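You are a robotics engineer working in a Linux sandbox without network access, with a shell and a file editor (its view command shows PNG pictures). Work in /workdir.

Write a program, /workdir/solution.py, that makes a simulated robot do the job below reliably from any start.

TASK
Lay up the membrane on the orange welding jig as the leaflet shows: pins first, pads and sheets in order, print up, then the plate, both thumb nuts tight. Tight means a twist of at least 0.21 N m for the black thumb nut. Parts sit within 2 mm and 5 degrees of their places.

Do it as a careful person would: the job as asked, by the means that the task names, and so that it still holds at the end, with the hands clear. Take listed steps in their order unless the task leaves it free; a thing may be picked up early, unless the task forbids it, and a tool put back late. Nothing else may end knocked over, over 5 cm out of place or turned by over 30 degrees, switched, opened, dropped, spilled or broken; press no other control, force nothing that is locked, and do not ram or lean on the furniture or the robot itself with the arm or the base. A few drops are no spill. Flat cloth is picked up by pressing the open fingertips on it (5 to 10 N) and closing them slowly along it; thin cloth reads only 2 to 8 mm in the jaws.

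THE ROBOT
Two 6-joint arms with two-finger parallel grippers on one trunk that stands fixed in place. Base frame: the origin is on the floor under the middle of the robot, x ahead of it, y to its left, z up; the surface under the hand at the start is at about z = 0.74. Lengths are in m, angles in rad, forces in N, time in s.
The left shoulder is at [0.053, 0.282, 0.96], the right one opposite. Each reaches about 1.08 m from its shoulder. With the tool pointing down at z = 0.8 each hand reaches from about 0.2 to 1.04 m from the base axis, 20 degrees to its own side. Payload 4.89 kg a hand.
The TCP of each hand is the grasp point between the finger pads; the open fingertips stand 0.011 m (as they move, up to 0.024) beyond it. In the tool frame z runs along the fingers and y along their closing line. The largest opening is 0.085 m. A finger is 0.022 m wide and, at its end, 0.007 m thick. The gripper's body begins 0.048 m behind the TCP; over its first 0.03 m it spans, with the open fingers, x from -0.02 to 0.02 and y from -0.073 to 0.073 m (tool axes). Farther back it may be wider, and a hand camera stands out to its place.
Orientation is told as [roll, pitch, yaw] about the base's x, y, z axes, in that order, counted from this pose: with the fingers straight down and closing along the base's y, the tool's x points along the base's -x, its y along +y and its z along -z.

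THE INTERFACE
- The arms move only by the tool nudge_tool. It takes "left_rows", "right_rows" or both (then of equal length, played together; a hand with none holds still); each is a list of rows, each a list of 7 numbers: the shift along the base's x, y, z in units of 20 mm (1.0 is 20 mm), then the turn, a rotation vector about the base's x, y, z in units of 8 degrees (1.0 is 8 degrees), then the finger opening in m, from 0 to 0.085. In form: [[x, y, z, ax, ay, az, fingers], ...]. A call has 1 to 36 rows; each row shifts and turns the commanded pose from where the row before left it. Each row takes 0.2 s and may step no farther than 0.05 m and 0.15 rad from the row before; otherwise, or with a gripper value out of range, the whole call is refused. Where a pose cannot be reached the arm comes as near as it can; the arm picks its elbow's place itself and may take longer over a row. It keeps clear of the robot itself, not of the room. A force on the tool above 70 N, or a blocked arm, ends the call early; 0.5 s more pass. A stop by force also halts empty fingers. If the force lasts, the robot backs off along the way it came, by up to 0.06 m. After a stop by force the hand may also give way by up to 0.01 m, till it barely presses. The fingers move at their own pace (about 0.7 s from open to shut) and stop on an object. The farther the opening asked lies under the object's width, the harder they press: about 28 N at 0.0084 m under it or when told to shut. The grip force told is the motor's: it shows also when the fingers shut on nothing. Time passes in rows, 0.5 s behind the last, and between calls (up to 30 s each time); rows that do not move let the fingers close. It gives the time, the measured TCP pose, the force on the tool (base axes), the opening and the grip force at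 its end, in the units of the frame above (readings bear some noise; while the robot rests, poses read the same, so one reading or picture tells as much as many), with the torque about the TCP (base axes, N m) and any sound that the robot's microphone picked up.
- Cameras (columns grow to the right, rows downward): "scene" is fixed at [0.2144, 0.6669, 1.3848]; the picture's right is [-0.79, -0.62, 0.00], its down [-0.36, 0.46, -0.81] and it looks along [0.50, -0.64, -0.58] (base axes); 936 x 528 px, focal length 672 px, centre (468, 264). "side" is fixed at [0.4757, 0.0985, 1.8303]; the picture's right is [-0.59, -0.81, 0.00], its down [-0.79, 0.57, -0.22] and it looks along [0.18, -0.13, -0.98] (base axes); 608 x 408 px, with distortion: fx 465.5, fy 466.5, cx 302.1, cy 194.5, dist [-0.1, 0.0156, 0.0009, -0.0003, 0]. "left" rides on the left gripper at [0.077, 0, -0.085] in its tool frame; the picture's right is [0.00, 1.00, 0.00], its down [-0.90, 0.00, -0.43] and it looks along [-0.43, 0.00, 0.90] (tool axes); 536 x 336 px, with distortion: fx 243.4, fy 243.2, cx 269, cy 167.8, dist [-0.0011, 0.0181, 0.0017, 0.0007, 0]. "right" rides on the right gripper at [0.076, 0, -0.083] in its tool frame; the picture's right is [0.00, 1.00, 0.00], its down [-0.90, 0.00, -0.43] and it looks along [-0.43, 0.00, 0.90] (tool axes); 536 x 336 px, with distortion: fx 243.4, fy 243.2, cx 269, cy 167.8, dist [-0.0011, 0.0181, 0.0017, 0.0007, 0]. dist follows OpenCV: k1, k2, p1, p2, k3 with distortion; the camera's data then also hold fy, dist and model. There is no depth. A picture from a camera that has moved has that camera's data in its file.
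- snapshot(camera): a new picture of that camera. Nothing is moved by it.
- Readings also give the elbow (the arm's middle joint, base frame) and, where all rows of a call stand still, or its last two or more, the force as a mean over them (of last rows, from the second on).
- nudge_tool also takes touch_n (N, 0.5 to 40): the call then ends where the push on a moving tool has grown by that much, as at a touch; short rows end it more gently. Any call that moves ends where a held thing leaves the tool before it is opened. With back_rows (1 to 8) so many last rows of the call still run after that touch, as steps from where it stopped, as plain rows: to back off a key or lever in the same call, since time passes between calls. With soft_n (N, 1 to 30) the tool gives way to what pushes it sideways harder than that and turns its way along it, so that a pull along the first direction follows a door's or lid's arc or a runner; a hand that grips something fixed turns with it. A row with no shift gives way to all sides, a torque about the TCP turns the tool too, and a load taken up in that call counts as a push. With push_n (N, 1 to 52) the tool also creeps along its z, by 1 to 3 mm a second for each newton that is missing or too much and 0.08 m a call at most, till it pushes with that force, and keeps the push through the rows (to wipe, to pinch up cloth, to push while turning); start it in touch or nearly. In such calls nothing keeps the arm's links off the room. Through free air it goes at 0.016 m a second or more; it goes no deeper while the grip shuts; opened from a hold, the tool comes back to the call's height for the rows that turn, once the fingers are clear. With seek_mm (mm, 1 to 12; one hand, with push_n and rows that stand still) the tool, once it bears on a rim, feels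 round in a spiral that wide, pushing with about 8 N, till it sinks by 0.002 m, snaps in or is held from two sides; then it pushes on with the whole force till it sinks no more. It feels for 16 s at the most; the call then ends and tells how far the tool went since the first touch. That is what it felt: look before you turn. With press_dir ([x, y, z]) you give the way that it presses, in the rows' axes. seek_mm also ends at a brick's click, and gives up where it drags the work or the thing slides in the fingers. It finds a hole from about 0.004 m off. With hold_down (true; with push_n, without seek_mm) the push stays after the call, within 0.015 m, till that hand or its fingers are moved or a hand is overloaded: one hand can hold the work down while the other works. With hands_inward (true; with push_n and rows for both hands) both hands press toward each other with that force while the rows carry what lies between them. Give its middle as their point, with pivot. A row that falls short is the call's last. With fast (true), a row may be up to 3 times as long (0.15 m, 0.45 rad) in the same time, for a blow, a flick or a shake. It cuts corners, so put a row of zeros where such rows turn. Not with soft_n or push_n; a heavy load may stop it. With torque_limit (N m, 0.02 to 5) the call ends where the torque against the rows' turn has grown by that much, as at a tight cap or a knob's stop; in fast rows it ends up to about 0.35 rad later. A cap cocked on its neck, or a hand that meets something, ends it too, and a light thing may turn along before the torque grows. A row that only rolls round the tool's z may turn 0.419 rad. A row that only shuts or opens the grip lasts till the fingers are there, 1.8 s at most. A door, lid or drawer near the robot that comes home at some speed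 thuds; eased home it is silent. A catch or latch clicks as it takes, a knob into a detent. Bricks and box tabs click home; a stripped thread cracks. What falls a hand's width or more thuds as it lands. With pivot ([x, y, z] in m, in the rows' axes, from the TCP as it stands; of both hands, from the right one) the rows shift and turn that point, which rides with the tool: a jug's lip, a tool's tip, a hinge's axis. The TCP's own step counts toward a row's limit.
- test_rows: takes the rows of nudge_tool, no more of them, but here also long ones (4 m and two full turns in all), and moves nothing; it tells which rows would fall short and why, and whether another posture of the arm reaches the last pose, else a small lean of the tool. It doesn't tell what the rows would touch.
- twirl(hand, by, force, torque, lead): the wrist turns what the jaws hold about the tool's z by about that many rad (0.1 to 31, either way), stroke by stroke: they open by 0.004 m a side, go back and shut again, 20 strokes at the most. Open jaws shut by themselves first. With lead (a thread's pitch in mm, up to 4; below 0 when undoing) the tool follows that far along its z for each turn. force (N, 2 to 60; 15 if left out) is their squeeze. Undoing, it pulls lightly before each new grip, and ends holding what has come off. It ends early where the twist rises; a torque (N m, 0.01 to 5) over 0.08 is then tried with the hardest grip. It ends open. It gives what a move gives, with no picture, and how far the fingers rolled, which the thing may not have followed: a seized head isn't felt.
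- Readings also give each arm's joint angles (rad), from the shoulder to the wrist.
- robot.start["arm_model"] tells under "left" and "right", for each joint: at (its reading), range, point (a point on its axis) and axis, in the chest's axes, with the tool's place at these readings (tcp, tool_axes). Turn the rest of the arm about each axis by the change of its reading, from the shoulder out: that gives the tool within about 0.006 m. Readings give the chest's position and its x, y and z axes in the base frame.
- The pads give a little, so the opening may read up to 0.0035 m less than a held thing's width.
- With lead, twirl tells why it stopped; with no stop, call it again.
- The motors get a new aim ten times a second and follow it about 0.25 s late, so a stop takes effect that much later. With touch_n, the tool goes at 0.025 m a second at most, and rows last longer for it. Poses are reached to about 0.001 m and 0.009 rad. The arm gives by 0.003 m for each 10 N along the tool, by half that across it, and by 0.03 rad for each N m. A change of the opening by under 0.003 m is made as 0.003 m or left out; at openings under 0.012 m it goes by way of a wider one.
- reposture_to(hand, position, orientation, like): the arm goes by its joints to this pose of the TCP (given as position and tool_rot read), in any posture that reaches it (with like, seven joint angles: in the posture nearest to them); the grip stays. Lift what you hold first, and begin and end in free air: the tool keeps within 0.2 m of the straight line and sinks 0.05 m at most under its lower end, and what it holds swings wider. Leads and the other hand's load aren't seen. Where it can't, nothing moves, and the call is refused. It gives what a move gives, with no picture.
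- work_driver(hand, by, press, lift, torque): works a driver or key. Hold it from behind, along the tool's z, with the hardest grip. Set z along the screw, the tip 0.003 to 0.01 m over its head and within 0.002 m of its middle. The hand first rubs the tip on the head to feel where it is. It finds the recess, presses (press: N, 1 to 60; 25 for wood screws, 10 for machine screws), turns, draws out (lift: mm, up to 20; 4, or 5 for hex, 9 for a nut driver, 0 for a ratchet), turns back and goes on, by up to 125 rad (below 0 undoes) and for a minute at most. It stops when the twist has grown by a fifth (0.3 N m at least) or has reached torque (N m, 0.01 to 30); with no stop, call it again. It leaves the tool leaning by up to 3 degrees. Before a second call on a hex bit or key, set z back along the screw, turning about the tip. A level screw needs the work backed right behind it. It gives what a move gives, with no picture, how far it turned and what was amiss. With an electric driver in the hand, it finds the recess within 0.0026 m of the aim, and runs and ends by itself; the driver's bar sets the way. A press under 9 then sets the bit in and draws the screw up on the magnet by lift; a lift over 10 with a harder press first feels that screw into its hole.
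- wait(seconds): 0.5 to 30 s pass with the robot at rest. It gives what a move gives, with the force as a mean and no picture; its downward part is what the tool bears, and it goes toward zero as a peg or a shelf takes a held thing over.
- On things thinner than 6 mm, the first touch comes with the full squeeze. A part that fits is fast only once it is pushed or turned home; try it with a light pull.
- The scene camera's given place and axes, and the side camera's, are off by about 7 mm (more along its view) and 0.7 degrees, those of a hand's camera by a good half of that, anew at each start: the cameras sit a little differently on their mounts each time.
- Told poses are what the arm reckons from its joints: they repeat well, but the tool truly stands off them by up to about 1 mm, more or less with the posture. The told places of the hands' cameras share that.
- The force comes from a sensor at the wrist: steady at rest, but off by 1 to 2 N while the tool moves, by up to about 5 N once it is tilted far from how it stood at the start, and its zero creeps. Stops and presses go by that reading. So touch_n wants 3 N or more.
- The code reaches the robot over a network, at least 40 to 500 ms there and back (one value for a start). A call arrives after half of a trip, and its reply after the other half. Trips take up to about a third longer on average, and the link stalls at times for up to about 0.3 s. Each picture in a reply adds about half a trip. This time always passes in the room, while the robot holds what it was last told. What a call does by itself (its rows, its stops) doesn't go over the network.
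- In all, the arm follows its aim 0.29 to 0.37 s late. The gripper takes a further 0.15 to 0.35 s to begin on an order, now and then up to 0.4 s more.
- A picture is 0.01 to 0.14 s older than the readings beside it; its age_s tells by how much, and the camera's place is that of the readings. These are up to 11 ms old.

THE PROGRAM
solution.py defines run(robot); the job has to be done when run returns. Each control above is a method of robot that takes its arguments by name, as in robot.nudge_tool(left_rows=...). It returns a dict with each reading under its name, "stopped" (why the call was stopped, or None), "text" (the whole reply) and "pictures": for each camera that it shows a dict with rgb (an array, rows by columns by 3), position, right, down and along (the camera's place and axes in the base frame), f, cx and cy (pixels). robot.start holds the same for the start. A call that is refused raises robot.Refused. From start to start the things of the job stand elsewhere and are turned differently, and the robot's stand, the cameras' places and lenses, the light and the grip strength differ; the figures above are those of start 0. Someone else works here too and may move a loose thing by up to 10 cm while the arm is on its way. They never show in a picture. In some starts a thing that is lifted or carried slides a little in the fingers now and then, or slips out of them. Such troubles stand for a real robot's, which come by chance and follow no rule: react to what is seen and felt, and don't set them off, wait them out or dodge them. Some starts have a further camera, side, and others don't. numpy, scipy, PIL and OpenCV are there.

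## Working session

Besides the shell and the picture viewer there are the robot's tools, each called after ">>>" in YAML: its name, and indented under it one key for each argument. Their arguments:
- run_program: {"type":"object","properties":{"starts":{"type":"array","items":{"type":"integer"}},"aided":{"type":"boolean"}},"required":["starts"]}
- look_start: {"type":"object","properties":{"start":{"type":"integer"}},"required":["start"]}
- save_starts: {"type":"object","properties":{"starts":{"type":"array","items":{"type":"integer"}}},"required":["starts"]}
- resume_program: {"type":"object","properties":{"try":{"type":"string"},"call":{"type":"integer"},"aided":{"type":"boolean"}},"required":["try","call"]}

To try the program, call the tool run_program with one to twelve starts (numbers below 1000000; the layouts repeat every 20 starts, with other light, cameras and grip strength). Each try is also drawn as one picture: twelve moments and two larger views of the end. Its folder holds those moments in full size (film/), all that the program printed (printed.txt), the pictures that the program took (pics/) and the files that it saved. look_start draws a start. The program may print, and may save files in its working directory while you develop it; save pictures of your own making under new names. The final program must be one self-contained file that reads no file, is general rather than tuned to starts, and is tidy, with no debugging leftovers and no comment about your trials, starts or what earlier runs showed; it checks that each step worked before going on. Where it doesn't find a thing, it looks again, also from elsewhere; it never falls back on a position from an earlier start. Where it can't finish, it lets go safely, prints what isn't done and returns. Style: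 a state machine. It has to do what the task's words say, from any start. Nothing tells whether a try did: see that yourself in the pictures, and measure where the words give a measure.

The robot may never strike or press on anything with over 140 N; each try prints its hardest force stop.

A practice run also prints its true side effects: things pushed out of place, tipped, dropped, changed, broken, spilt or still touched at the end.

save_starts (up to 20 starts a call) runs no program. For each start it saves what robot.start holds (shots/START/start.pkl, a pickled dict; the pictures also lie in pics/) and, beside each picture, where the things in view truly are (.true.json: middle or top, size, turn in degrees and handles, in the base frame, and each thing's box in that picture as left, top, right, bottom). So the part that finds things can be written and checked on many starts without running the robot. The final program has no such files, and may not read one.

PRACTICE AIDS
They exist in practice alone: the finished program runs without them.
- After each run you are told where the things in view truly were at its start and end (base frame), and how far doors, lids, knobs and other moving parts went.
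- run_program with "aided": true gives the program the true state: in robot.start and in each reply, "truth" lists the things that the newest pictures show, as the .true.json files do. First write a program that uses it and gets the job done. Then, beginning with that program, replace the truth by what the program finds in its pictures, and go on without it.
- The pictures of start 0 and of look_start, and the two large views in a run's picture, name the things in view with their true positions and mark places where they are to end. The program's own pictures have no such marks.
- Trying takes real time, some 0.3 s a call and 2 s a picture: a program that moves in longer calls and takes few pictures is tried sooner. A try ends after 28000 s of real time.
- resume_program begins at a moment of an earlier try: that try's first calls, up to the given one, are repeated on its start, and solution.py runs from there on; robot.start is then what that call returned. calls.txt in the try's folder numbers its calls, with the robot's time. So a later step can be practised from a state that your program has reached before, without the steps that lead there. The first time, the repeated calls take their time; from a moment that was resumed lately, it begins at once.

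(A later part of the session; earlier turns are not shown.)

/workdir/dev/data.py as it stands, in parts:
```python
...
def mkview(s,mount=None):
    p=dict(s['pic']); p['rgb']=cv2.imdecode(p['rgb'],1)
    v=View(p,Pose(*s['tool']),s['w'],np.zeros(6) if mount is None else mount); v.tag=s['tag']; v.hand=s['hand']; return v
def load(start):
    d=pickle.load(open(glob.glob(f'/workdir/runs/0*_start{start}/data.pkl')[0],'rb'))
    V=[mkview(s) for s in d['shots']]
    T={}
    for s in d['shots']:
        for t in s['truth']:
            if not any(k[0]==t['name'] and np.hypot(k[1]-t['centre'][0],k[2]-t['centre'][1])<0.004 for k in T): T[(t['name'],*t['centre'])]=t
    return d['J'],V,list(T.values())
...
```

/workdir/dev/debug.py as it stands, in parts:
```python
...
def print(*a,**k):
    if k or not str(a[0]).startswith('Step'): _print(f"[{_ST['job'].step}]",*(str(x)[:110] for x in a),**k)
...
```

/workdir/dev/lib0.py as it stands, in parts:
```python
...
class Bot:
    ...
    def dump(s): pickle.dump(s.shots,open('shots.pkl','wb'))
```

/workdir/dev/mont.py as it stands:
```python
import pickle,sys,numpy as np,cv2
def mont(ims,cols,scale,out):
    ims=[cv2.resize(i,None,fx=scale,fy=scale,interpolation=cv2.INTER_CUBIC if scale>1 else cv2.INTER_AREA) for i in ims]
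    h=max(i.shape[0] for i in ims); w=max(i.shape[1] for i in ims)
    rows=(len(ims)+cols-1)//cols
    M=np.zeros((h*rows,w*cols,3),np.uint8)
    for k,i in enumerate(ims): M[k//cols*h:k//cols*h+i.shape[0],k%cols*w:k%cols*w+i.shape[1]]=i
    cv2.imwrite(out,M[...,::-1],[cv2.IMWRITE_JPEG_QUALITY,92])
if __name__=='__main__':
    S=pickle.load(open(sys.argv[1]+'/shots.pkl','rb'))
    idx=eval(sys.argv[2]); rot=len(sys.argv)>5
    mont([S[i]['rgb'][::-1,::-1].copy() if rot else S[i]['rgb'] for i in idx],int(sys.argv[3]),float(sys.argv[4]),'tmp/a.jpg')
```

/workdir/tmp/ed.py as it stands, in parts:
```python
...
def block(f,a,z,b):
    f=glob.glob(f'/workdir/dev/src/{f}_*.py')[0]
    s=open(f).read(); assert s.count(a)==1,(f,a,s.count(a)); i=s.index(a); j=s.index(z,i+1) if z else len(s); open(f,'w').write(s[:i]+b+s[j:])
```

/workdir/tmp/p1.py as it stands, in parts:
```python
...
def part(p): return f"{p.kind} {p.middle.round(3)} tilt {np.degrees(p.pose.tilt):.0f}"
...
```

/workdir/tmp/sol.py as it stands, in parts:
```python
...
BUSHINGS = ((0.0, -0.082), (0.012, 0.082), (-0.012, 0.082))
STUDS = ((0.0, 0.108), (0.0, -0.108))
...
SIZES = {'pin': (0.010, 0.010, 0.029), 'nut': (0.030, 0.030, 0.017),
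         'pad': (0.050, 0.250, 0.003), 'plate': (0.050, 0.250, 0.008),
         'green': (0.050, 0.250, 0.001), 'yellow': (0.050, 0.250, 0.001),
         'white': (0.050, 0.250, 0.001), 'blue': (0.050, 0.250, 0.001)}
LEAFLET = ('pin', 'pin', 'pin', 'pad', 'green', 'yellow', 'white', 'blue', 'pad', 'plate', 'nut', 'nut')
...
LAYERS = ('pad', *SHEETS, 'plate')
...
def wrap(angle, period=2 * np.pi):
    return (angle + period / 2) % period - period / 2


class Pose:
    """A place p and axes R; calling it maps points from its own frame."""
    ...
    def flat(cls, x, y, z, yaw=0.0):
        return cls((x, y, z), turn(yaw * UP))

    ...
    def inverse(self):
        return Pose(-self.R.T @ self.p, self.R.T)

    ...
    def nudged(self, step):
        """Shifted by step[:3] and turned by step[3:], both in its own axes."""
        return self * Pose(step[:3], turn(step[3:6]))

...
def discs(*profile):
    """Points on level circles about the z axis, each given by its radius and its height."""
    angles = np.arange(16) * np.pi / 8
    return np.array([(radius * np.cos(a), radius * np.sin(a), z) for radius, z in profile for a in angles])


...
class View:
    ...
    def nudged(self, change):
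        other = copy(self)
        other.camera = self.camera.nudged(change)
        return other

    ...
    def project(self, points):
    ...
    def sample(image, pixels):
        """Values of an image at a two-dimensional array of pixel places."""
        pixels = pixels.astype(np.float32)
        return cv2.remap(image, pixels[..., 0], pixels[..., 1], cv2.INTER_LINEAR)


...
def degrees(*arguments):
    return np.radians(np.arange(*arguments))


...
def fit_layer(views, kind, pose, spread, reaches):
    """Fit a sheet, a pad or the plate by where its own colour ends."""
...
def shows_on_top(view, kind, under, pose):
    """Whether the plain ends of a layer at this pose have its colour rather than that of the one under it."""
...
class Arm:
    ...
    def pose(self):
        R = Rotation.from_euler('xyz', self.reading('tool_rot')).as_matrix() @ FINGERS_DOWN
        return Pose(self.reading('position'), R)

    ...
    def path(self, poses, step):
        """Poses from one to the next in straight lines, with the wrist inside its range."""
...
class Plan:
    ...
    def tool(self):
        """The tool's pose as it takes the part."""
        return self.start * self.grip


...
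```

```bash
cd /workdir; cat dev/debug.py dev/build.sh dev/data.py; cat tmp/y3.py; cat tmp/y2.py; cat tmp/y4.py; cat tmp/ed.py
```

```text
# ======== dev only
import pickle, traceback, time as _time
_LOG=open('log.txt','w'); _SH=[]; _ST={'state':'','truth':[],'job':None}; _VERBOSE=True; _DROP={'rate':0,'left':None,'rng':None,'n':0}
np.set_printoptions(precision=4,suppress=True,linewidth=200)
def _log(*a): _print(*a,file=_LOG); _LOG.flush()
_print=print
_call=Link.call
def _inject(self,k):
    job=_ST['job']; key=[a for a in k if a.endswith('rows')]
    if not (job and job.holding and _DROP['left'] is not None and key) or 'seek_mm' in k or 'push_n' in k: return None
    rows=k[key[0]]; moving=[i for i,r in enumerate(rows) if np.abs(r[:6]).max()>1e-6]
    w=0.3 if 'touch_n' in k else 1.0
    if len(moving)*w<=_DROP['left']: _DROP['left']-=len(moving)*w; return None
    i=moving[int(_DROP['left']/w)]; _DROP['left']=None; o=rows[0][6]; wide=job.plan.width+0.008
    _call(self,'nudge_tool',**{key[0]:rows[:i+1]+[[0]*6+[o]]})
    _call(self,'nudge_tool',**{key[0]:[[0]*6+[wide]]*3})
    r=_call(self,'nudge_tool',**{key[0]:[[0]*6+[o]]*2}); r['stopped']='INJECTED DROP'; _DROP['n']+=1
    _log('!! INJECT',job.plan.part.kind,'at',job.held_pose().p.round(3)); return r
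def _dcall(self,control,**k):
    r=(_inject(self,k) if control=='nudge_tool' else None) or _call(self,control,**k)
    if r.get('truth'): _ST['truth']=r['truth']
    if control!='snapshot':
        h='left' if 'left_rows' in k or k.get('hand')=='left' else 'right'
        extra=[l for l in r['text'].split('\n') if not l.startswith(('left_','right_','chest','time_s','truth')) and 'joints allow' not in l]
        opts={a:b for a,b in k.items() if not a.endswith('rows')}
        if opts or extra or _VERBOSE: _log(f"   {r['time_s']:.0f} {h[0]} {control} n={len(k.get(h+'_rows',[]))} {opts} p={r[h+'_position']} rot={r[h+'_tool_rot']} F={r[h+'_wrist_force']} T={r[h+'_wrist_torque']} w={r[h+'_gripper_width']} {r[h+'_gripper_force']} {' | '.join(extra)[:330]}")
    else: _ST['pic']=r['pictures'][k['camera']]
    return r
Link.call=_dcall
_look=Arm.look
def _dlook(self,*a):
    v=_look(self,*a); p=dict(_ST['pic']); p['rgb']=cv2.imencode('.png',p['rgb'])[1]; job=_ST['job']
    held=job.plan.held if job.holding else None
    _SH.append(dict(pic=p,tag=_ST['state'],hand=self.name,tool=(v.tool.p,v.tool.R),w=v.opening,truth=self.link.reply.get('truth') or [],t=self.link.reply['time_s'],mount=self.mounting.copy(),step=job.step,held=held and (held.p,held.R),parts=job.bench and [(b.kind,b.pose.p,b.pose.R,b.placed) for b in job.bench.parts]))
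    _log(f"   look #{len(_SH)-1}")
    return v
Arm.look=_dlook
def _near(kind,p):
    T=[t for t in _ST['truth'] if kind in t['name'] and (kind=='pin')==('register' in t['name'])]
    if not T: return ''
    t=min(T,key=lambda t:np.linalg.norm(p-t['centre'])); return f"truth {t['centre']} yaw {t['yaw']} tilt {t['tilt']} err {((p-t['centre'])*1000).round(1)}"
def _part(p): return f"{p.kind} {p.middle.round(4)} tilt {np.degrees(p.pose.tilt):.0f} yaw {np.degrees(p.pose.yaw if p.kind in LAYERS else p.pose.hinge):.0f}"
def _desc(p):
    if p.grip is None: return f"{_part(p.part)} NO GRIP {_near(p.part.kind,p.part.middle)}"
    t=p.start*p.grip; g=p.goal*p.grip
    return f"{_part(p.part)} {p.arm.name} c{p.cost:.1f} o{p.opening:.3f}{' PRESS' if p.pressing else ''} g{(p.grip.p*1000).round()} ang{np.degrees(split_axes(t.R)).round()} -> {'seat' if p.rest is None else f'rest{p.rest:.1f}'} {p.goal.p.round(3)} ang{np.degrees(split_axes(g.R)).round()} {_near(p.part.kind,p.part.middle)}"
_refit=Bench.refit
def _drefit(self,views,part):
    a=_part(part); s=_refit(self,views,part); _ST['refit']=f"{a} -> {_part(part)} score {s:.2f}"; return s
Bench.refit=_drefit
_confirm=Bench.confirm
def _dconfirm(self,views,part):
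    ok=_confirm(self,views,part)
    if not ok or _ST['state']=='inspect': _log('   confirm',ok,len(views),_ST['refit'],_near(part.kind,part.middle))
    return ok
Bench.confirm=_dconfirm
for _f in ('fit_held_layer','fit_nut'):
    def _w(f):
        def g(*a): _ST['fit']=r=f(*a); return r
        return g
    globals()[_f]=_w(globals()[_f])
_lag=Job.look_at_grip
def _dlag(self):
    before=self.plan.held; _ST['fit']=None; _lag(self); s=_ST['fit']
    if s:
        d=before*self.plan.arm.pose.inverse()*s.pose
        _log(f"   inhand share {s.share:.2f} n {s.count} d {(d.p*1000).round(1)} rot {np.degrees(turn_vector(d.R)).round(2)} {_near(self.plan.part.kind,Box(self.plan.part.kind,s.pose).middle)}")
Job.look_at_grip=_dlag
_feel=Job.feel
def _dfeel(self,*a,**k):
    h=_feel(self,*a,**k); _log(f"   feel {_ST['state']} {LEAFLET[self.step]} {h*1000:.1f}"); return h
Job.feel=_dfeel
def _wrap(name):
    f=getattr(Job,name)
    def g(self):
        _ST['state']=name; _ST['job']=self; t=_time.process_time(); _log(f"== {self.link.reply['time_s']:.0f} step {self.step} {name}")
        try: r=f(self)
        except Trouble as e:
            _log('!! TROUBLE',name,e)
            if name=='choose': _log('   parts',[_part(p)+' '+_near(p.kind,p.middle) for p in self.bench.of_kind(LEAFLET[self.step])])
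            raise
        except Exception: _log('!! EXC',traceback.format_exc()); raise
        if name=='pick' and _DROP['rate']:
            kind=self.plan.part.kind; rate=_DROP['rate'].get(kind,_DROP['rate'].get('sheet',0)) if self.tries<3 else 0
            _DROP['left']=_DROP['rng'].uniform(0.5,{'pin':16,'nut':18,'plate':18}.get(kind,26)) if _DROP['rng'].random()<rate else None
        if name in('choose','inspect') and self.plan and r.__name__!='finish': _log('   plan',_desc(self.plan),f'cpu {_time.process_time()-t:.1f}')
        if name=='slide': _log('   slid to',_part(self.plan.part),'edge',round(self.bench.edge,3))
        if name=='calibrate': _log('   cal',[(a.jig.p,round(np.degrees(a.jig.yaw),2),(a.mounting*1000).round(1)) for a in self.arms])
        if name in('survey','search'): _log('   parts',[_part(p)+(' '+_near(p.kind,p.middle) if name=='search' else '') for p in self.bench.parts if not p.placed and (name=='survey' or not self.bench.undisturbed(p))],'missing',[k for k in SIZES if self.bench.missing(k)],f'cpu {_time.process_time()-t:.1f}')
        return r
    g.__name__=name; setattr(Job,name,g)
for _n in 'find_jig calibrate survey search choose find_edge slide inspect pick set_down insert_pin check_pin carry_layer lay_layer check_layer start_nut tighten check_nut next_step recover put_back release finish'.split(): _wrap(_n)
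def print(*a,**k):
    if k or not str(a[0]).startswith('Step'): _print(f"[{_ST['job'].step}]",*(str(x)[:110] for x in a),**k)
def run(robot):
    job=Job(robot); _DROP['rng']=np.random.default_rng(int(robot.start['pictures']['scene']['rgb'].astype(int).sum())%100000)
    try: job.run()
    finally:
        pickle.dump(dict(shots=_SH,jigs={a.name:(a.jig.p,a.jig.R) for a in job.arms if a.jig}),open('data.pkl','wb'))
        _print('steps',job.step,'t',round(job.link.reply['time_s']),'cpu',round(_time.process_time()),'injected',_DROP['n'])
#!/bin/bash
# dev/build.sh [final | dev EXTRA.py ...]  -> solution.py
cd /workdir
cat dev/src/[a-h]_*.py > solution.py
if [ "$1" != final ]; then
cat dev/debug.py >> solution.py
shift; for f in "$@"; do cat $f >> solution.py; done
fi
python3 -m pyflakes solution.py 2>/dev/null || python3 -m py_compile solution.py
import sys,glob,pickle,importlib,numpy as np,cv2,subprocess
sys.path.insert(0,'/workdir/dev'); sys.path.insert(0,'/workdir/tmp')
subprocess.run('cat /workdir/dev/src/[a-h]_*.py > /workdir/tmp/sol.py',shell=True)
from sol import *
import sol
from mont import mont
np.set_printoptions(precision=4,suppress=True,linewidth=160)
def mkview(s,mount=None):
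    p=dict(s['pic']); p['rgb']=cv2.imdecode(p['rgb'],1)
    v=View(p,Pose(*s['tool']),s['w'],np.zeros(6) if mount is None else mount); v.tag=s['tag']; v.hand=s['hand']; return v
def load(start):
    d=pickle.load(open(glob.glob(f'/workdir/runs/0*_start{start}/data.pkl')[0],'rb'))
    V=[mkview(s) for s in d['shots']]
    T={}
    for s in d['shots']:
        for t in s['truth']:
            if not any(k[0]==t['name'] and np.hypot(k[1]-t['centre'][0],k[2]-t['centre'][1])<0.004 for k in T): T[(t['name'],*t['centre'])]=t
    return d['J'],V,list(T.values())
STARTS=[20,21,22,23,24,25,26,27,28,29,30,31,32,34,36,50]
def show(v):
    im=np.clip(v.rgb,0,255).astype(np.uint8).copy()
    cs,_=cv2.findContours((v.clear<0.5).astype(np.uint8),cv2.RETR_LIST,cv2.CHAIN_APPROX_SIMPLE)
    cv2.drawContours(im,cs,-1,(255,0,255),1); return im
import os
def jig_outline(eye):
    o=[sharp_edges(rectangle(0,0,0.012,0.11,0.29),eye,0.012),hole(rectangle(-0.040,0,0.012,0.0164,0.121))]
    o+=[hole(ring(x,y,0.0125,0.0037,10)) for x,y in SCREWS]
    return np.vstack(o)
def loadc(start):
    J,V,T=load(start); fn=f'/workdir/tmp/cal_{start}.pkl'
    if not os.path.exists(fn):
        C={}
        for h in ('left','right'):
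            W=[v for v in V if v.hand==h and v.tag=='cal']; P=Pose(J)
            S=[(v,v.rgb[...,1]-v.rgb[...,0],jig_outline(P.inverse()(v.camera.p))) for v in W]
            f=fit_outline(S,P,(.01,.01,0,0,0,.05),(.004,)*3+(.01,)*3,reaches=(12,8,4,2,2))
            C[h]=(f.mounting,f.pose.p,f.pose.R)
        pickle.dump(C,open(fn,'wb'))
    C=pickle.load(open(fn,'rb'))
    for v in V: v.remount(C[v.hand][0]); v.jig=Pose(*C[v.hand][1:])
    return J,V,T
def ortho(v,pose,x,y,res):
    X,Y=np.meshgrid(np.arange(x[1],x[0],-res),np.arange(y[1],y[0],-res),indexing='ij')
    px=v.project(pose(np.stack([X,Y,0*X],-1)))
    return v.sample(v.rgb,px),v.sample(v.clear,px)

def loadrun(run):
    d=pickle.load(open(glob.glob(f'/workdir/runs/{run}*/data.pkl')[0],'rb'))
    V=[]
    for s in d['shots']:
        v=mkview(s,s['mount']); v.truth=s['truth']; v.t=s['t']; v.step=s['step']; v.jig=Pose(*d['jigs'][s['hand']]) if s['hand'] in d['jigs'] else None; V.append(v)
    return V
def big(v,k=2,crop=None):
    im=np.clip(v.rgb,0,255).astype(np.uint8)
    im=cv2.resize(im,None,fx=k,fy=k,interpolation=cv2.INTER_CUBIC)
    return im
def draw(im,v,pts,k=2,c=(255,0,255)):
    for u in v.project(pts): cv2.circle(im,tuple(np.round(((u+0.5)*k-0.5)*16).astype(int)),12,c,-1,cv2.LINE_AA,4)
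    return im
from data import *
import os
def layer_marks(views, kind, pose):
    outline = layer_outline(kind)
    outline = outline[abs(outline[:, 0]) < SIZES[kind][0] / 2 - 0.001]
    inward = 0.002 * np.cross(UP, outline[:, 3:])
    total = 0
    for view in views:
        pixels = view.project(pose([outline[:, :3] + inward, outline[:, :3] - inward]))
        inner, outer = layer_evidence(view.sample(view.rgb, pixels), kind, near_jig=True)
        total += np.sum((view.sample(view.clear, pixels).min(0) > 0.99) * ((inner - outer)/2 - 0.3))
    return total
R={}
for d in sorted(glob.glob('/workdir/runs/02[26]_*')+glob.glob('/workdir/runs/019_*')):
    D=pickle.load(open(d+'/data.pkl','rb'))['shots']
    if 'parts' not in D[0]: continue
    groups=[];last=-9
    for k,s in enumerate(D):
        if s['tag']=='inspect' and LEAFLET[s['step']] in LAYERS:
            if k==last+1 and len(groups[-1])<3: groups[-1].append(k)
            else: groups.append([k])
            last=k
    for g in groups:
        s=D[g[-1]]; kind=LEAFLET[s['step']]; V=[mkview(D[k],D[k]['mount']) for k in g]
        c=[p for p in s['parts'] if p[0]==kind and not p[3]]
        p=min(c,key=lambda p:np.linalg.norm(p[1]-s['tool'][0])); pose=Pose(p[1],p[2])
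        if abs(wrap(pose.yaw))>np.pi/2: pose=pose*Pose.flat(0,0,0,np.pi)
        if abs(pose.yaw)>0.6: continue
        F=[fit_layer(V,kind,pose*Pose.flat(0,0,0,e),(0.004,0.004,0.004,0.01,0.002 if pose.tilt<0.02 else 0.05,0.04),(8,5,3,2,2)) for e in (0,np.pi)]
        if max(f.share for f in F)<0.4: continue
        dc=F[0].count-F[1].count; dm=layer_marks(V,kind,F[0].pose)-layer_marks(V,kind,F[1].pose)
        R.setdefault(kind,[]).append((dc,dm))
        if dc<15 or dm<15: print(os.path.basename(d),g,kind,pose.p.round(3),'dcount',dc,'dmarks',round(dm,1))
for k,v in R.items():
    v=np.array(v); print(k,len(v),'dcount',np.percentile(v[:,0],[0,10,50]),'dmarks',np.percentile(v[:,1],[0,10,50]))
from data import *
V=loadrun('026_start210')
D=pickle.load(open('/workdir/runs/026_start210/data.pkl','rb'))['shots']
pose=Pose.flat(0.9134,-0.178,0.7673,np.radians(-1))
for end in (0,np.pi):
    f=fit_layer(V[48:51],'green',pose*Pose.flat(0,0,0,end),(0.004,0.004,0.004,0.01,0.002,0.04),(8,5,3,2,2)); print(end,f.count,f.share,f.pose.p,np.degrees(f.pose.yaw))
    for v in V[48:51]:
        g=fit_layer([v],'green',f.pose,(1e-5,)*6,(2,)); print('   ',g.count,g.share)
ims=[]
for k in (51,61,62,63):
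    v=V[k]; held=Pose(*D[k]['held']); f=fit_held_layer(v,'green',held); print(k,f.count,f.share,(held*v.tool.inverse()*f.pose).p)
    g=fit_layer([v],'green',v.tool*held.inverse(),(0.001,0.002,0.002,0.025,0.01,0.01),(4,2,2)); print('  prior',g.count,g.share,(held*v.tool.inverse()*g.pose).p)
    im=big(v,1.2); draw(im,v,f.pose(layer_outline('green')[:,:3]),1.2); draw(im,v,g.pose(layer_outline('green')[:,:3]),1.2,(255,255,0)); ims.append(im)
im=np.vstack([np.hstack(ims[i:i+2]) for i in (0,2)])
cv2.imwrite('/workdir/tmp/y1.png',im[...,::-1])
exec(open('/workdir/tmp/y3.py').read().split('R={}')[0])
D=pickle.load(open('/workdir/runs/026_start210/data.pkl','rb'))['shots']
ims=[]
for g in ([137,138,139],[150,151,152]):
    s=D[g[-1]]; kind='yellow'; V=[mkview(D[k],D[k]['mount']) for k in g]
    p=[p for p in s['parts'] if p[0]==kind][0]; pose=Pose(p[1],p[2])
    if abs(wrap(pose.yaw))>np.pi/2: pose=pose*Pose.flat(0,0,0,np.pi)
    F=[fit_layer(V,kind,pose*Pose.flat(0,0,0,e),(0.004,0.004,0.004,0.01,0.002,0.04),(8,5,3,2,2)) for e in (0,np.pi)]
    print([(f.count,round(f.share,2),f.pose.p,layer_marks(V,kind,f.pose)) for f in F])
    for v in V[1:]:
        im=big(v,1.2)
        for f,c in zip(F,((255,0,255),(0,0,255))): draw(im,v,f.pose(layer_outline(kind)[:,:3]),1.2,c)
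        ims.append(im)
im=np.vstack([np.hstack(ims[i:i+2]) for i in (0,2)])
cv2.imwrite('/workdir/tmp/y1.png',im[...,::-1])
import glob
def sub(f,a,b,n=1):
    f=glob.glob(f'/workdir/dev/src/{f}_*.py')[0]
    s=open(f).read(); assert s.count(a)==n,(f,a,s.count(a)); open(f,'w').write(s.replace(a,b))
def block(f,a,z,b):
    f=glob.glob(f'/workdir/dev/src/{f}_*.py')[0]
    s=open(f).read(); assert s.count(a)==1,(f,a,s.count(a)); i=s.index(a); j=s.index(z,i+1) if z else len(s); open(f,'w').write(s[:i]+b+s[j:])
```

```bash
cd /workdir; tmp/py tmp/y2.py; tmp/lg 026_start210 'inhand|confirm|TROUBLE|plan |== .*(pick|lay_layer|check_layer)' 0 0 | cut -c1-200 | head -120
```

```text
0 411 0.727433628318584 [ 0.9134 -0.178   0.7672] -0.7218906837091479
    128 0.8
    152 0.7562189054726368
    130 0.6372549019607843
3.141592653589793 418 0.718213058419244 [ 0.9134 -0.178   0.7673] 179.27557434101726
    107 0.656441717791411
    158 0.7559808612440191
    153 0.7285714285714285
51 93 0.8942307692307693 [-0.0001 -0.053  -0.0002]
  prior 70 0.5343511450381679 [ 0.0005 -0.0001 -0.0029]
61 101 0.8015873015873016 [-0.0002 -0.0459 -0.0007]
  prior 87 0.7131147540983607 [-0.0004 -0.0007 -0.0032]
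62 97 0.8016528925619835 [-0.0001  0.0002  0.0001]
  prior 97 0.8016528925619835 [-0.0001  0.0002  0.0002]
63 91 0.7982456140350878 [ 0.     -0.021  -0.0029]
  prior 69 0.5847457627118644 [ 0.0005 -0.0021 -0.0027]
== 0 step 0 find_jig
```

View /workdir/tmp/y1.png

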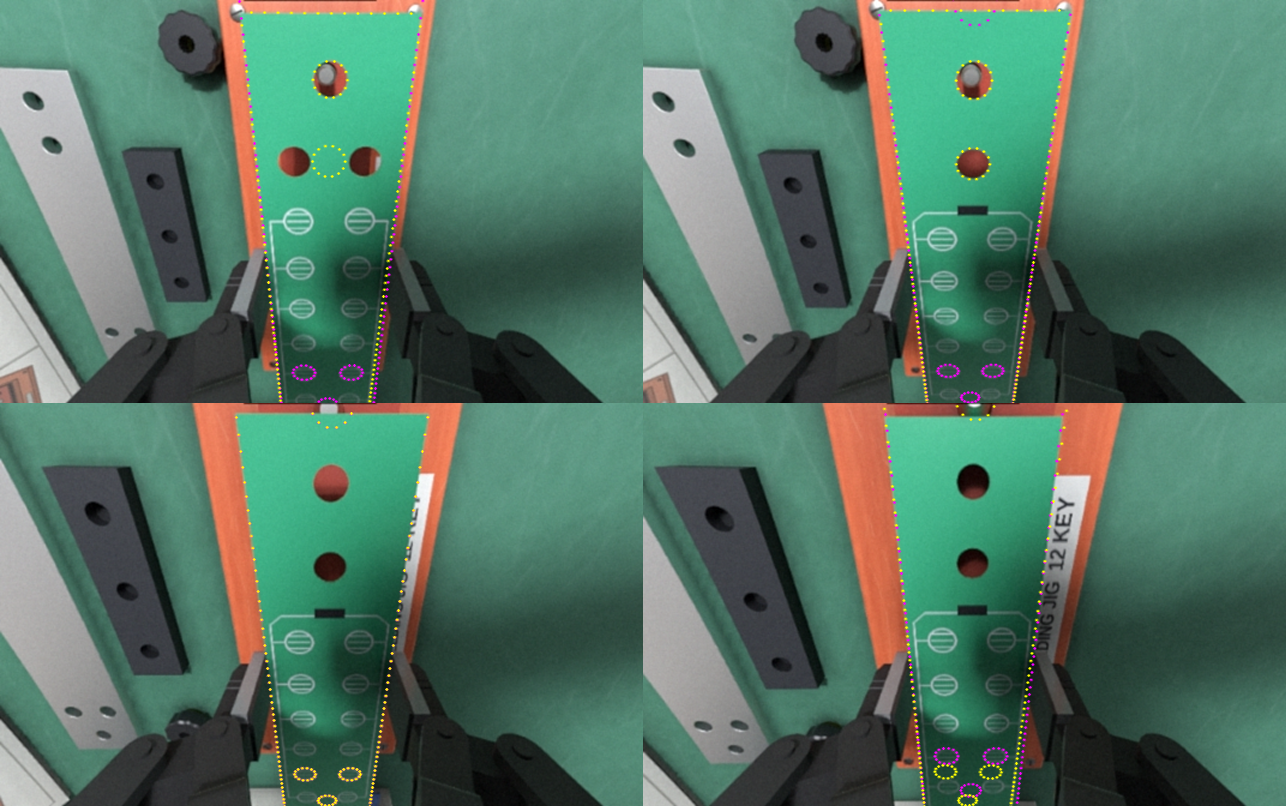

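```bash
cd /workdir; cat > tmp/z1.py <<'E'
from data import *
import os
def hole_scores(views, kind, pose):
    top = SIZES[kind][2]
    pattern = discs((0.0012, top), (0.003, top), (0.0078, top))
    points = pose(np.array([(*xy, 0) for xy in BUSHINGS + STUDS])[:, None] + pattern)
    out=[]
    for view in views:
        pixels = view.project(points)
        shades = np.log(view.sample(view.rgb, pixels) + 8)
        away = np.linalg.norm(shades - np.median(shades[:, 32:], 1, keepdims=True), axis=-1)
        inside, around = np.percentile(away[:, :32], 25, 1), np.percentile(away[:, 32:], 75, 1)
        seen=view.sample(view.clear, pixels).min(1) > 0.99
        out.append(np.where(seen,inside-around,np.nan))
    return np.array(out)
if __name__=='__main__':
  R={}
  for d in sorted(glob.glob('/workdir/runs/02[26]_*')+glob.glob('/workdir/runs/019_*')):
    D=pickle.load(open(d+'/data.pkl','rb'))['shots']
    if 'parts' not in D[0]: continue
    groups=[];last=-9
    for k,s in enumerate(D):
        if s['tag']=='inspect' and LEAFLET[s['step']] in LAYERS:
            if k==last+1 and len(groups[-1])<3: groups[-1].append(k)
            else: groups.append([k])
            last=k
    for g in groups:
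        s=D[g[-1]]; kind=LEAFLET[s['step']]; V=[mkview(D[k],D[k]['mount']) for k in g]
        c=[p for p in s['parts'] if p[0]==kind and not p[3]]
        p=min(c,key=lambda p:np.linalg.norm(p[1]-s['tool'][0])); pose=Pose(p[1],p[2])
        if abs(wrap(pose.yaw))>np.pi/2: pose=pose*Pose.flat(0,0,0,np.pi)
        if abs(pose.yaw)>0.6: continue
        F=[fit_layer(V,kind,pose*Pose.flat(0,0,0,e),(0.004,0.004,0.004,0.01,0.002 if pose.tilt<0.02 else 0.05,0.04),(8,5,3,2,2)) for e in (0,np.pi)]
        if max(f.share for f in F)<0.4: continue
        R.setdefault(kind,[]).append((os.path.basename(d),g,[f.count for f in F],[hole_scores(V,kind,f.pose) for f in F]))
  pickle.dump(R,open('/workdir/tmp/z1.pkl','wb'))
  for k,v in R.items():
    a=np.concatenate([x[3][0].ravel() for x in v]); b=np.concatenate([x[3][1][:,:3].ravel() for x in v])
    print(k,len(v),'true',np.nanpercentile(a,[2,5,10,25,50,90]).round(2),'wrong',np.nanpercentile(b,[10,50,90,95,99]).round(2))
E
time tmp/py tmp/z1.py
```

```text
pad 64 true [0.55 0.59 0.63 0.71 0.83 1.63] wrong [-0.26 -0.06 -0.02 -0.02 -0.01]
green 34 true [0.23 0.37 0.4  0.58 0.78 1.57] wrong [-0.26 -0.06 -0.03 -0.02  2.99]
yellow 34 true [-0.17  0.58  0.83  0.89  1.11  2.38] wrong [-0.38 -0.14 -0.01  2.41  3.34]
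white 32 true [0.11 0.12 0.18 1.59 2.01 2.68] wrong [-0.31 -0.03 -0.01 -0.   -0.  ]
blue 32 true [0.32 0.47 0.52 0.78 0.93 1.51] wrong [-0.44 -0.19 -0.08 -0.06 -0.01]
plate 37 true [1.23 1.39 1.66 1.96 2.28 2.78] wrong [-0.44 -0.04 -0.   -0.   -0.  ]
real	0m19.023s
user	0m18.708s
sys	0m0.397s
```

```bash
cd /workdir; cp -r dev/src dev/src_v5; cat > tmp/e_1.py <<'E'
from ed import *
block('d','def lengthwise(pose, step):','def shows_on_top(','''def holes_found(views, kind, pose):
    """How many of a layer's holes show as discs of another colour, less how many do not; print has none such."""
    top = SIZES[kind][2]
    circles = discs((0.0012, top), (0.003, top), (0.0078, top))
    points = pose(np.array([(*xy, 0) for xy in BUSHINGS + STUDS])[:, None] + circles)
    found = 0.0
    for view in views:
        pixels = view.project(points)
        inner, outer = np.split(np.log(view.sample(view.rgb, pixels) + 8), [32], 1)
        inside, around = (np.linalg.norm(shades - np.median(outer, 1)[:, None], axis=-1) for shades in (inner, outer))
        plainness = np.percentile(inside, 25, 1) - np.percentile(around, 75, 1)
        found += np.clip(plainness / 0.12 - 1, -1, 1) @ (view.sample(view.clear, pixels).min(1) > 0.99)
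    return found


def layer_merit(views, kind, fit):
    return fit.count + 14 * holes_found(views, kind, fit.pose)


def lengthwise(pose, step):
    """The pose, slid along its length either way: a layer's long edges fit at each of these."""
    return [pose * Pose((0, y, 0)) for y in np.arange(-0.054, 0.055, step)]


def fit_held_layer(view, kind, grip):
    """Fit a layer in the jaws, which may have slid or tipped from where the grip had it."""
    def merit(fit):
        change = grip * view.tool.inverse() * fit.pose
        return layer_merit([view], kind, fit) - 100 * change.tilt - 700 * min(np.linalg.norm(change.p), 0.012)

    def best(guesses):
        spread = (0.001, 0.002, 0.002, 0.025, 0.01, 0.01)
        return max((fit_layer([view], kind, guess, spread, (4, 2, 2)) for guess in guesses), key=merit)

    tools = [view.tool.nudged((slide, 0, sink, 0, tip, 0))
             for tip, slide, sink in product(np.linspace(-0.3, 0.3, 13), (-0.004, 0.0, 0.004), (-0.004, 0.0, 0.004))]
    for holds in ([grip.inverse()], lengthwise(grip.inverse(), 0.018)):
        fit = best(lengthwise(best(tool * hold for tool, hold in product(tools, holds)).pose, 0.003))
        if fit.share > 0.62:
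            break
    return fit


def fit_resting_layer(views, part):
    """Fit a layer near a pose, either way round."""
    spread = (0.004, 0.004, 0.004, 0.01, 0.002 if part.pose.tilt < 0.02 else 0.05, 0.04)

    def best(guesses):
        fits = [fit_layer(views, part.kind, guess * Pose.flat(0, 0, 0, end), spread, (8, 5, 3, 2, 2))
                for guess, end in product(guesses, (0, np.pi))]
        return max(fits, key=lambda fit: layer_merit(views, part.kind, fit))

    fit = best([part.pose])
    return best(lengthwise(fit.pose, 0.009)) if 0.3 < fit.share < 0.7 else fit


''')
E
cd tmp && python3 e_1.py && cd .. && cat > tmp/z2.py <<'E'
from data import *
import os,sys
for d in sys.argv[1:]:
    d=glob.glob(f'/workdir/runs/{d}*')[0]
    D=pickle.load(open(d+'/data.pkl','rb'))['shots']
    for k,s in enumerate(D):
        kind=LEAFLET[s['step']]
        if s['held'] and kind in LAYERS and s['tag'] in('carry_layer','lay_layer'):
            v=mkview(s,s['mount']); held=Pose(*s['held']); f=fit_held_layer(v,kind,held); c=held*v.tool.inverse()*f.pose
            print(os.path.basename(d),k,kind,s['tag'],'off',round(held.p[1]*1000),'n',f.count,round(f.share,2),'holes',round(holes_found([v],kind,f.pose),1),(c.p*1000).round(1),round(np.degrees(c.tilt),1),flush=True)
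E
time tmp/py tmp/z2.py 026_start210; grep -n inhand runs/026_start210/log.txt | cut -c1-100
```

```text
026_start210 44 pad carry_layer off 32 n 87 0.76 holes 3.0 [-0.1 -0.  -3. ] 2.9
026_start210 45 pad lay_layer off 33 n 80 0.7 holes 2.9 [ 0.  -0.2  0.3] 0.1
026_start210 46 pad lay_layer off 33 n 91 0.8 holes -0.1 [ 0.1  0.4 -0.1] 0.1
026_start210 47 pad lay_layer off 33 n 70 0.61 holes 1.7 [-0.2 -0.1  0.1] 0.2
026_start210 51 green lay_layer off -32 n 93 0.89 holes 0.1 [ -0.1 -53.   -0.2] 0.1
026_start210 52 green lay_layer off 21 n 94 0.81 holes 1.7 [-0.4 -0.6 -3.9] 0.5
026_start210 53 green lay_layer off 21 n 93 0.8 holes 1.5 [ 0.3  0.9 -0.5] 0.2
026_start210 54 green lay_layer off 20 n 96 0.83 holes 1.3 [-0.1 -0.2  0.1] 0.1
026_start210 55 green lay_layer off 21 n 69 0.54 holes 0.0 [-0.5 52.3  3.5] 7.0
026_start210 56 green lay_layer off 45 n 80 0.72 holes -2.0 [-0.1  0.3 -0.2] 0.1
026_start210 60 green carry_layer off -32 n 95 0.75 holes 2.0 [ 0.1  0.1 -0.1] 0.3
026_start210 61 green lay_layer off -32 n 93 0.76 holes 2.0 [-0.5 -0.7 -3.8] 3.9
026_start210 62 green lay_layer off 13 n 82 0.61 holes 2.0 [-0.9 45.6 -2.2] 1.3
026_start210 63 green lay_layer off 13 n 91 0.81 holes -0.3 [  0.  -21.9  -2.6] 4.7
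026_start210 64 green lay_layer off 35 n 87 0.76 holes -0.0 [-0.  -0.2  0.1] 0.1
026_start210 68 green lay_layer off -43 n 73 0.62 holes 0.0 [-0.7 -0.1  1.1] 0.2
026_start210 69 green lay_layer off -43 n 84 0.71 holes 0.0 [ 0.   0.  -0.4] 0.3
026_start210 70 green lay_layer off -43 n 82 0.69 holes 0.0 [0.2 0.  0.4] 0.3
026_start210 71 green lay_layer off -43 n 74 0.64 holes 0.0 [-0.4  0.3  1.8] 0.8
026_start210 82 green lay_layer off -21 n 68 0.67 holes 1.0 [-0.   1.1  0.3] 0.4
026_start210 83 green lay_layer off -22 n 77 0.77 holes 1.0 [0.  0.1 0.4] 0.2
026_start210 84 green lay_layer off -22 n 75 0.74 holes 1.0 [-0.2 -0.1 -0.2] 0.2
026_start210 98 yellow carry_layer off 10 n 58 0.52 holes 2.0 [-0.  -2.3 -1.4] 0.1
026_start210 99 yellow lay_layer off 33 n 57 0.51 holes 2.0 [-0.1 21.9 -0.4] 0.3
026_start210 100 yellow lay_layer off 33 n 56 0.45 holes 1.0 [-0.   0.   0.5] 0.1
026_start210 101 yellow lay_layer off 33 n 59 0.47 holes 1.0 [ 0.2 -0.1  0.3] 0.3
026_start210 102 yellow lay_layer off 33 n 57 0.45 holes 1.0 [-0.2  0.  -0.5] 0.4
026_start210 103 yellow lay_layer off 33 n 55 0.44 holes 1.0 [ 0.1  0.1 -1.9] 4.6
026_start210 104 yellow lay_layer off 33 n 54 0.43 holes 1.0 [ 0.2 -0.  -1.5] 4.3
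026_start210 105 yellow lay_layer off 33 n 52 0.41 holes 1.0 [-0.1  0.  -2.1] 4.6
026_start210 106 yellow lay_layer off 33 n 57 0.46 holes 1.0 [-0.2  0.3 -1.8] 4.7
026_start210 107 yellow lay_layer off 34 n 53 0.42 holes 1.0 [ 0.3 -0.2  0.7] 0.2
026_start210 108 yellow lay_layer off 34 n 49 0.39 holes 1.0 [0.1 0.3 1.2] 0.7
026_start210 109 yellow lay_layer off 35 n 61 0.48 holes 1.0 [ 0.5  0.4 -3.1] 1.6
026_start210 110 yellow lay_layer off 35 n 62 0.5 holes -0.2 [-0.7  0.4  3.1] 1.7
026_start210 111 yellow lay_layer off 35 n 84 0.63 holes 1.0 [ 0.4 23.5 -2.9] 5.3
026_start210 112 yellow lay_layer off 12 n 54 0.42 holes 2.0 [  0.3 -19.1   1.8] 1.0
026_start210 113 yellow lay_layer off -14 n 68 0.63 holes -1.0 [-0.   1.6  0.4] 0.1
026_start210 114 yellow lay_layer off -15 n 65 0.51 holes 0.4 [ -0.2 -46.   -0.1] 0.0
026_start210 115 yellow lay_layer off 35 n 62 0.48 holes -1.0 [ 0.2 -0.3 -0. ] 0.1
026_start210 116 yellow lay_layer off 36 n 99 0.72 holes 3.0 [-0.2 23.5 -0.3] 4.0
026_start210 120 yellow carry_layer off -1 n 65 0.55 holes 2.0 [  0.3 -22.9  -1.2] 0.8
026_start210 121 yellow lay_layer off 22 n 59 0.5 holes 2.0 [0.1 0.  0.2] 0.0
026_start210 122 yellow lay_layer off 22 n 61 0.51 holes 2.0 [-0.4  0.1 -0.4] 0.3
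026_start210 123 yellow lay_layer off 22 n 58 0.49 holes 2.0 [-0.1 -0.2  0.8] 0.3
026_start210 124 yellow lay_layer off 22 n 66 0.53 holes 2.0 [ 0.   0.3 -3.1] 5.6
026_start210 125 yellow lay_layer off -27 n 60 0.49 holes 2.0 [  0.2 -50.3  -1.7] 0.8
026_start210 126 yellow lay_layer off -26 n 57 0.47 holes 2.0 [ -0.2 -49.2   0.4] 0.4
026_start210 127 yellow lay_layer off -27 n 59 0.48 holes 2.0 [ -0.1 -50.2  -0.4] 0.1
026_start210 128 yellow lay_layer off -28 n 62 0.5 holes 2.0 [  0.2 -50.7  -0.5] 0.4
026_start210 129 yellow lay_layer off -28 n 59 0.48 holes 2.0 [ -0.1 -50.9   0.2] 0.5
026_start210 140 yellow lay_layer off -21 n 65 0.58 holes 2.0 [  0.3 -53.    0.7] 0.5
026_start210 141 yellow lay_layer off -20 n 57 0.51 holes 2.0 [ -0.1 -51.6  -1.1] 0.5
026_start210 142 yellow lay_layer off -20 n 60 0.53 holes 2.0 [ -0.6 -51.8  -1.7] 1.1
026_start210 153 yellow lay_layer off 21 n 101 0.77 holes 2.0 [-0.3  0.  -1.2] 0.2
026_start210 154 yellow lay_layer off 21 n 101 0.77 holes 2.0 [-0.2  0.  -0.4] 0.5
026_start210 158 yellow lay_layer off -21 n 86 0.7 holes 1.0 [-0.3 -0.  -3.5] 3.1
026_start210 159 yellow lay_layer off -22 n 89 0.73 holes 1.0 [ 0.1  0.3 -0.1] 0.4
026_start210 160 yellow lay_layer off -22 n 90 0.74 holes 1.0 [-0.3 -0.4  1. ] 0.3
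026_start210 165 white carry_layer off -32 n 113 0.88 holes 2.0 [-0.1  0.2 -0.9] 0.1
026_start210 166 white lay_layer off -32 n 100 0.78 holes 2.0 [-0.2 -0.4  0.2] 0.0
026_start210 167 white lay_layer off -32 n 108 0.84 holes 2.0 [-0.   0.2 -0.2] 0.0
026_start210 168 white lay_layer off -32 n 109 0.84 holes 2.0 [-0.  0. -0.] 0.0
026_start210 169 white lay_layer off -32 n 109 0.84 holes 2.0 [-0. -0. -0.] 0.0
026_start210 170 white lay_layer off -32 n 112 0.87 holes 2.0 [0.1 0.2 0.5] 0.1
026_start210 175 blue carry_layer off 32 n 99 0.8 holes 3.0 [ 0.2 -0.3 -0. ] 0.2
026_start210 176 blue lay_layer off 32 n 108 0.87 holes 3.0 [-0.1 -0.1  0.3] 0.1
026_start210 177 blue lay_layer off 32 n 108 0.87 holes 3.0 [-0.   0.2 -0.2] 0.0
026_start210 178 blue lay_layer off 32 n 97 0.78 holes 3.0 [-0.1 -0.  -0.1] 0.1
026_start210 183 pad carry_layer off -32 n 92 0.85 holes 2.0 [-0.4 -0.3 -0.8] 0.5
026_start210 184 pad lay_layer off -32 n 74 0.69 holes 2.0 [ 0.  -0.1  0.5] 0.5
026_start210 185 pad lay_layer off -32 n 69 0.64 holes 2.0 [-0.  -0.1  0.1] 0.1
026_start210 186 pad lay_layer off -32 n 66 0.61 holes 2.0 [ 0.2  0.4 -0.7] 0.4
026_start210 187 pad lay_layer off -32 n 65 0.61 holes 2.0 [-0.4 -0.3  1. ] 0.4
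026_start210 188 pad lay_layer off -32 n 70 0.65 holes 2.0 [ 0.3  0.2 -0.7] 0.5
026_start210 201 plate lay_layer off 60 n 74 0.8 holes 3.0 [ 0.  -0.5  0.1] 0.2
026_start210 202 plate lay_layer off 60 n 74 0.8 holes 3.0 [-0.1 -0.  -0. ] 0.2
026_start210 203 plate lay_layer off 61 n 76 0.82 holes 3.0 [-0.1 -0.2  0.3] 0.2
026_start210 204 plate lay_layer off 61 n 80 0.86 holes -3.0 [ 0.   0.8 -0.4] 0.8
225:   inhand share 0.76 n 87 d [-0.1 -0.  -3. ] rot [ 2.87 -0.12  0.17] 
229:   inhand share 0.70 n 80 d [ 0.  -0.2  0.3] rot [ 0.04 -0.14 -0.02] 
232:   inhand share 0.80 n 91 d [ 0.1  0.4 -0.1] rot [ 0.13 -0.07 -0.01] 
235:   inhand share 0.61 n 70 d [-0.2 -0.1  0.1] rot [-0.16  0.05 -0.01] 
267:   inhand share 0.89 n 93 d [ -0.1 -53.   -0.2] rot [-0.11 -0.01  0.2 ] 
272:   inhand share 0.81 n 94 d [-0.4 -0.6 -3.9] rot [-0.5  -0.01 -0.07] 
277:   inhand share 0.79 n 92 d [ 0.3  1.  -0.5] rot [-0.16  0.06 -0.  ] 
280:   inhand share 0.83 n 96 d [-0.1 -0.2  0.1] rot [ 0.08  0.03 -0.02] 
283:   inhand share 0.73 n 82 d [  0.4 -21.8  -5.4] rot [ 8.67 -0.1   0.08] 
286:   inhand share 0.72 n 80 d [-0.1  0.3 -0.2] rot [-0.09 -0.02 -0.  ] 
321:   inhand share 0.75 n 95 d [ 0.1  0.1 -0.1] rot [-0.29 -0.15 -0.09] 
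325:   inhand share 0.80 n 101 d [ -0.2 -45.9  -0.7] rot [-4.    0.17  0.23] 
328:   inhand share 0.80 n 97 d [-0.1  0.2  0.1] rot [ 0.14  0.06 -0.  ] 
331:   inhand share 0.80 n 91 d [  0.  -21.   -2.9] rot [4.52 0.01 0.06] 
334:   inhand share 0.77 n 88 d [-0.   0.1  0. ] rot [-0.03 -0.   -0.02] 
367:   inhand share 0.62 n 73 d [-0.7 -0.1  1.1] rot [0.24 0.01 0.44] 
374:   inhand share 0.71 n 84 d [ 0.   0.  -0.4] rot [-0.3  -0.   -0.12] 
379:   inhand share 0.69 n 82 d [0.2 0.  0.4] rot [ 0.29 -0.03 -0.03] 
382:   inhand share 0.64 n 74 d [-0.4  0.3  1.8] rot [0.79 0.06 0.2 ] 
431:   inhand share 0.67 n 68 d [-0.   1.1  0.3] rot [0.39 0.06 0.06] 
434:   inhand share 0.77 n 77 d [0.  0.1 0.4] rot [0.14 0.08 0.03] 
437:   inhand share 0.74 n 75 d [-0.2 -0.1 -0.2] rot [-0.14 -0.11  0.01] 
508:   inhand share 0.53 n 66 d [  0.  -23.2  -1.6] rot [ 0.19  0.01 -0.03] 
512:   inhand share 0.49 n 62 d [-0.   0.1 -0.8] rot [ 0.35 -0.04  0.07] 
516:   inhand share 0.45 n 56 d [-0.   0.   0.5] rot [-0.06 -0.06 -0.09] 
519:   inhand share 0.47 n 59 d [ 0.2 -0.1  0.3] rot [-0.26 -0.05  0.01] 
526:   inhand share 0.45 n 57 d [-0.2  0.  -0.5] rot [ 0.44 -0.07  0.11] 
534:   inhand share 0.44 n 55 d [ 0.1  0.1 -1.9] rot [4.6  0.   0.03] 
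537:   inhand share 0.43 n 54 d [ 0.2 -0.  -1.5] rot [ 4.27 -0.05  0.09] 
540:   inhand share 0.41 n 52 d [-0.1  0.  -2.1] rot [ 4.62 -0.01 -0.  ] 
543:   inhand share 0.46 n 57 d [-0.2  0.3 -1.8] rot [ 4.71  0.01 -0.07] 
546:   inhand share 0.42 n 53 d [ 0.3 -0.2  0.7] rot [-0.19 -0.03  0.14] 
549:   inhand share 0.46 n 56 d [-0.1 -0.5  1.9] rot [-1.07  0.01 -0.08] 
555:   inhand share 0.48 n 61 d [ 0.5  0.4 -3.1] rot [1.61 0.1  0.09] 
560:   inhand share 0.52 n 63 d [-0.7 -0.4  3. ] rot [-1.68  0.03 -0.22] 
564:   inhand share 0.63 n 84 d [ 0.4 23.5 -2.9] rot [ 5.26 -0.08  0.3 ] 
567:   inhand share 0.63 n 68 d [ 0.1 25.7  0.9] rot [-1.34 -0.07  0.08] 
570:   inhand share 0.62 n 67 d [-0.   1.1  0.3] rot [ 0.15 -0.03  0.05] 
573:   inhand share 0.60 n 77 d [ -0.2 -50.1  -0.1] rot [-0.01  0.05 -0.09] 
576:   inhand share 0.48 n 62 d [ 0.2 -0.3 -0. ] rot [ 0.07 -0.02  0.  ] 
579:   inhand share 0.72 n 99 d [-0.2 23.5 -0.3] rot [ 3.98 -0.13  0.05] 
611:   inhand share 0.55 n 65 d [  0.3 -22.9  -1.2] rot [ 0.76 -0.03  0.25] 
615:   inhand share 0.50 n 59 d [0.1 0.  0.2] rot [-0.03  0.03 -0.02] 
622:   inhand share 0.51 n 61 d [-0.4  0.1 -0.4] rot [0.34 0.03 0.02] 
626:   inhand share 0.49 n 58 d [-0.1 -0.2  0.8] rot [-0.35 -0.01 -0.08] 
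629:   inhand share 0.60 n 61 d [ 0.1 50.3  3.1] rot [ 4.05 -0.18  0.03] 
632:   inhand share 0.63 n 64 d [ 0.1 -1.  -1. ] rot [-0.25  0.01 -0.1 ] 
637:   inhand share 0.59 n 60 d [-0.4  0.9  1. ] rot [ 0.3  -0.06  0.11] 
644:   inhand share 0.59 n 60 d [-0.   0.6 -0.1] rot [-0.14 -0.1  -0.05] 
647:   inhand share 0.58 n 59 d [ 0.2  0.2 -0.1] rot [ 0.02 -0.07  0.01] 
650:   inhand share 0.57 n 58 d [-0.2 -1.8  0.5] rot [-0.23 -0.02 -0.02] 
695:   inhand share 0.53 n 61 d [-0.4 -0.7  0. ] rot [-0.09 -0.12  0.12] 
701:   inhand share 0.63 n 73 d [-0.   0.1 -0.4] rot [-0.16 -0.14  0.13] 
704:   inhand share 0.62 n 73 d [-0.2 -0.1  0.2] rot [ 0.19 -0.14 -0.04] 
753:   inhand share 0.77 n 101 d [-0.3  0.  -1.2] rot [ 0.08 -0.14 -0.11] 
759:   inhand share 0.77 n 101 d [-0.2  0.  -0.4] rot [ 0.46 -0.25 -0.14] 
792:   inhand share 0.70 n 86 d [-0.3 -0.  -3.5] rot [-3.09 -0.18  0.14] 
796:   inhand share 0.73 n 89 d [ 0.1  0.3 -0.1] rot [-0.24 -0.27  0.03] 
799:   inhand share 0.74 n 90 d [-0.3 -0.4  1. ] rot [ 0.24 -0.08 -0.04] 
829:   inhand share 0.88 n 113 d [-0.1  0.2 -0.9] rot [ 0.11 -0.1   0.08] 
833:   inhand share 0.78 n 100 d [-0.2 -0.4  0.2] rot [-0.   -0.02 -0.02] 
837:   inhand share 0.84 n 108 d [-0.   0.2 -0.2] rot [ 0.    0.02 -0.  ] 
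840:   inhand share 0.84 n 109 d [-0.  0. -0.] rot [-0.02  0.01  0.  ] 
843:   inhand share 0.84 n 109 d [-0. -0. -0.] rot [-0.02 -0.01  0.  ] 
849:   inhand share 0.87 n 112 d [0.1 0.2 0.5] rot [-0.03  0.05 -0.03] 
880:   inhand share 0.80 n 99 d [ 0.2 -0.3 -0. ] rot [ 0.21 -0.04  0.28] 
884:   inhand share 0.87 n 108 d [-0.1 -0.1  0.3] rot [-0.07 -0.11  0.02] 
887:   inhand share 0.87 n 108 d [-0.   0.2 -0.2] rot [ 0.01 -0.04  0.  ] 
890:   inhand share 0.78 n 97 d [-0.1 -0.  -0.1] rot [ 0.07  0.05 -0.02] 
921:   inhand share 0.85 n 92 d [-0.4 -0.3 -0.8] rot [-0.46 -0.03  0.18] 
925:   inhand share 0.69 n 74 d [ 0.  -0.1  0.5] rot [0.51 0.21 0.08] 
929:   inhand share 0.64 n 69 d [-0.  -0.1  0.1] rot [-0.1  -0.   -0.04] 
932:   inhand share 0.61 n 66 d [ 0.2  0.4 -0.7] rot [-0.36  0.03 -0.08] 
935:   inhand share 0.61 n 65 d [-0.4 -0.3  1. ] rot [ 0.4  -0.03  0.08] 
939:   inhand share 0.65 n 70 d [ 0.3  0.2 -0.7] rot [-0.44 -0.11 -0.1 ] 
1007:   inhand share 0.80 n 74 d [ 0.  -0.5  0.1] rot [-0.02  0.17 -0.01] 
1010:   inhand share 0.80 n 74 d [-0.1 -0.  -0. ] rot [ 0.01  0.21 -0.01] 
1014:   inhand share 0.82 n 76 d [-0.1 -0.2  0.3] rot [-0.13  0.13 -0.06] 
1017:   inhand share 0.86 n 80 d [ 0.   0.8 -0.4] rot [0.81 0.1  0.06] 
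1048:   inhand share 0.44 n 16 d [-0.2  0.2 -0. ] rot [0. 0. 0.] 
1051:   inhand share 0.44 n 16 d [-0.2 -0.2 -0. ] rot [0. 0. 0.] 
1199:   inhand share 0.42 n 15 d [ 0.2 -0.1 -0. ] rot [0. 0. 0.] 
1206:   inhand share 0.36 n 13 d [-0.  -0.1 -0. ] rot [0. 0. 0.] 
real	4m15.813s
user	4m15.610s
sys	0m0.072s
```

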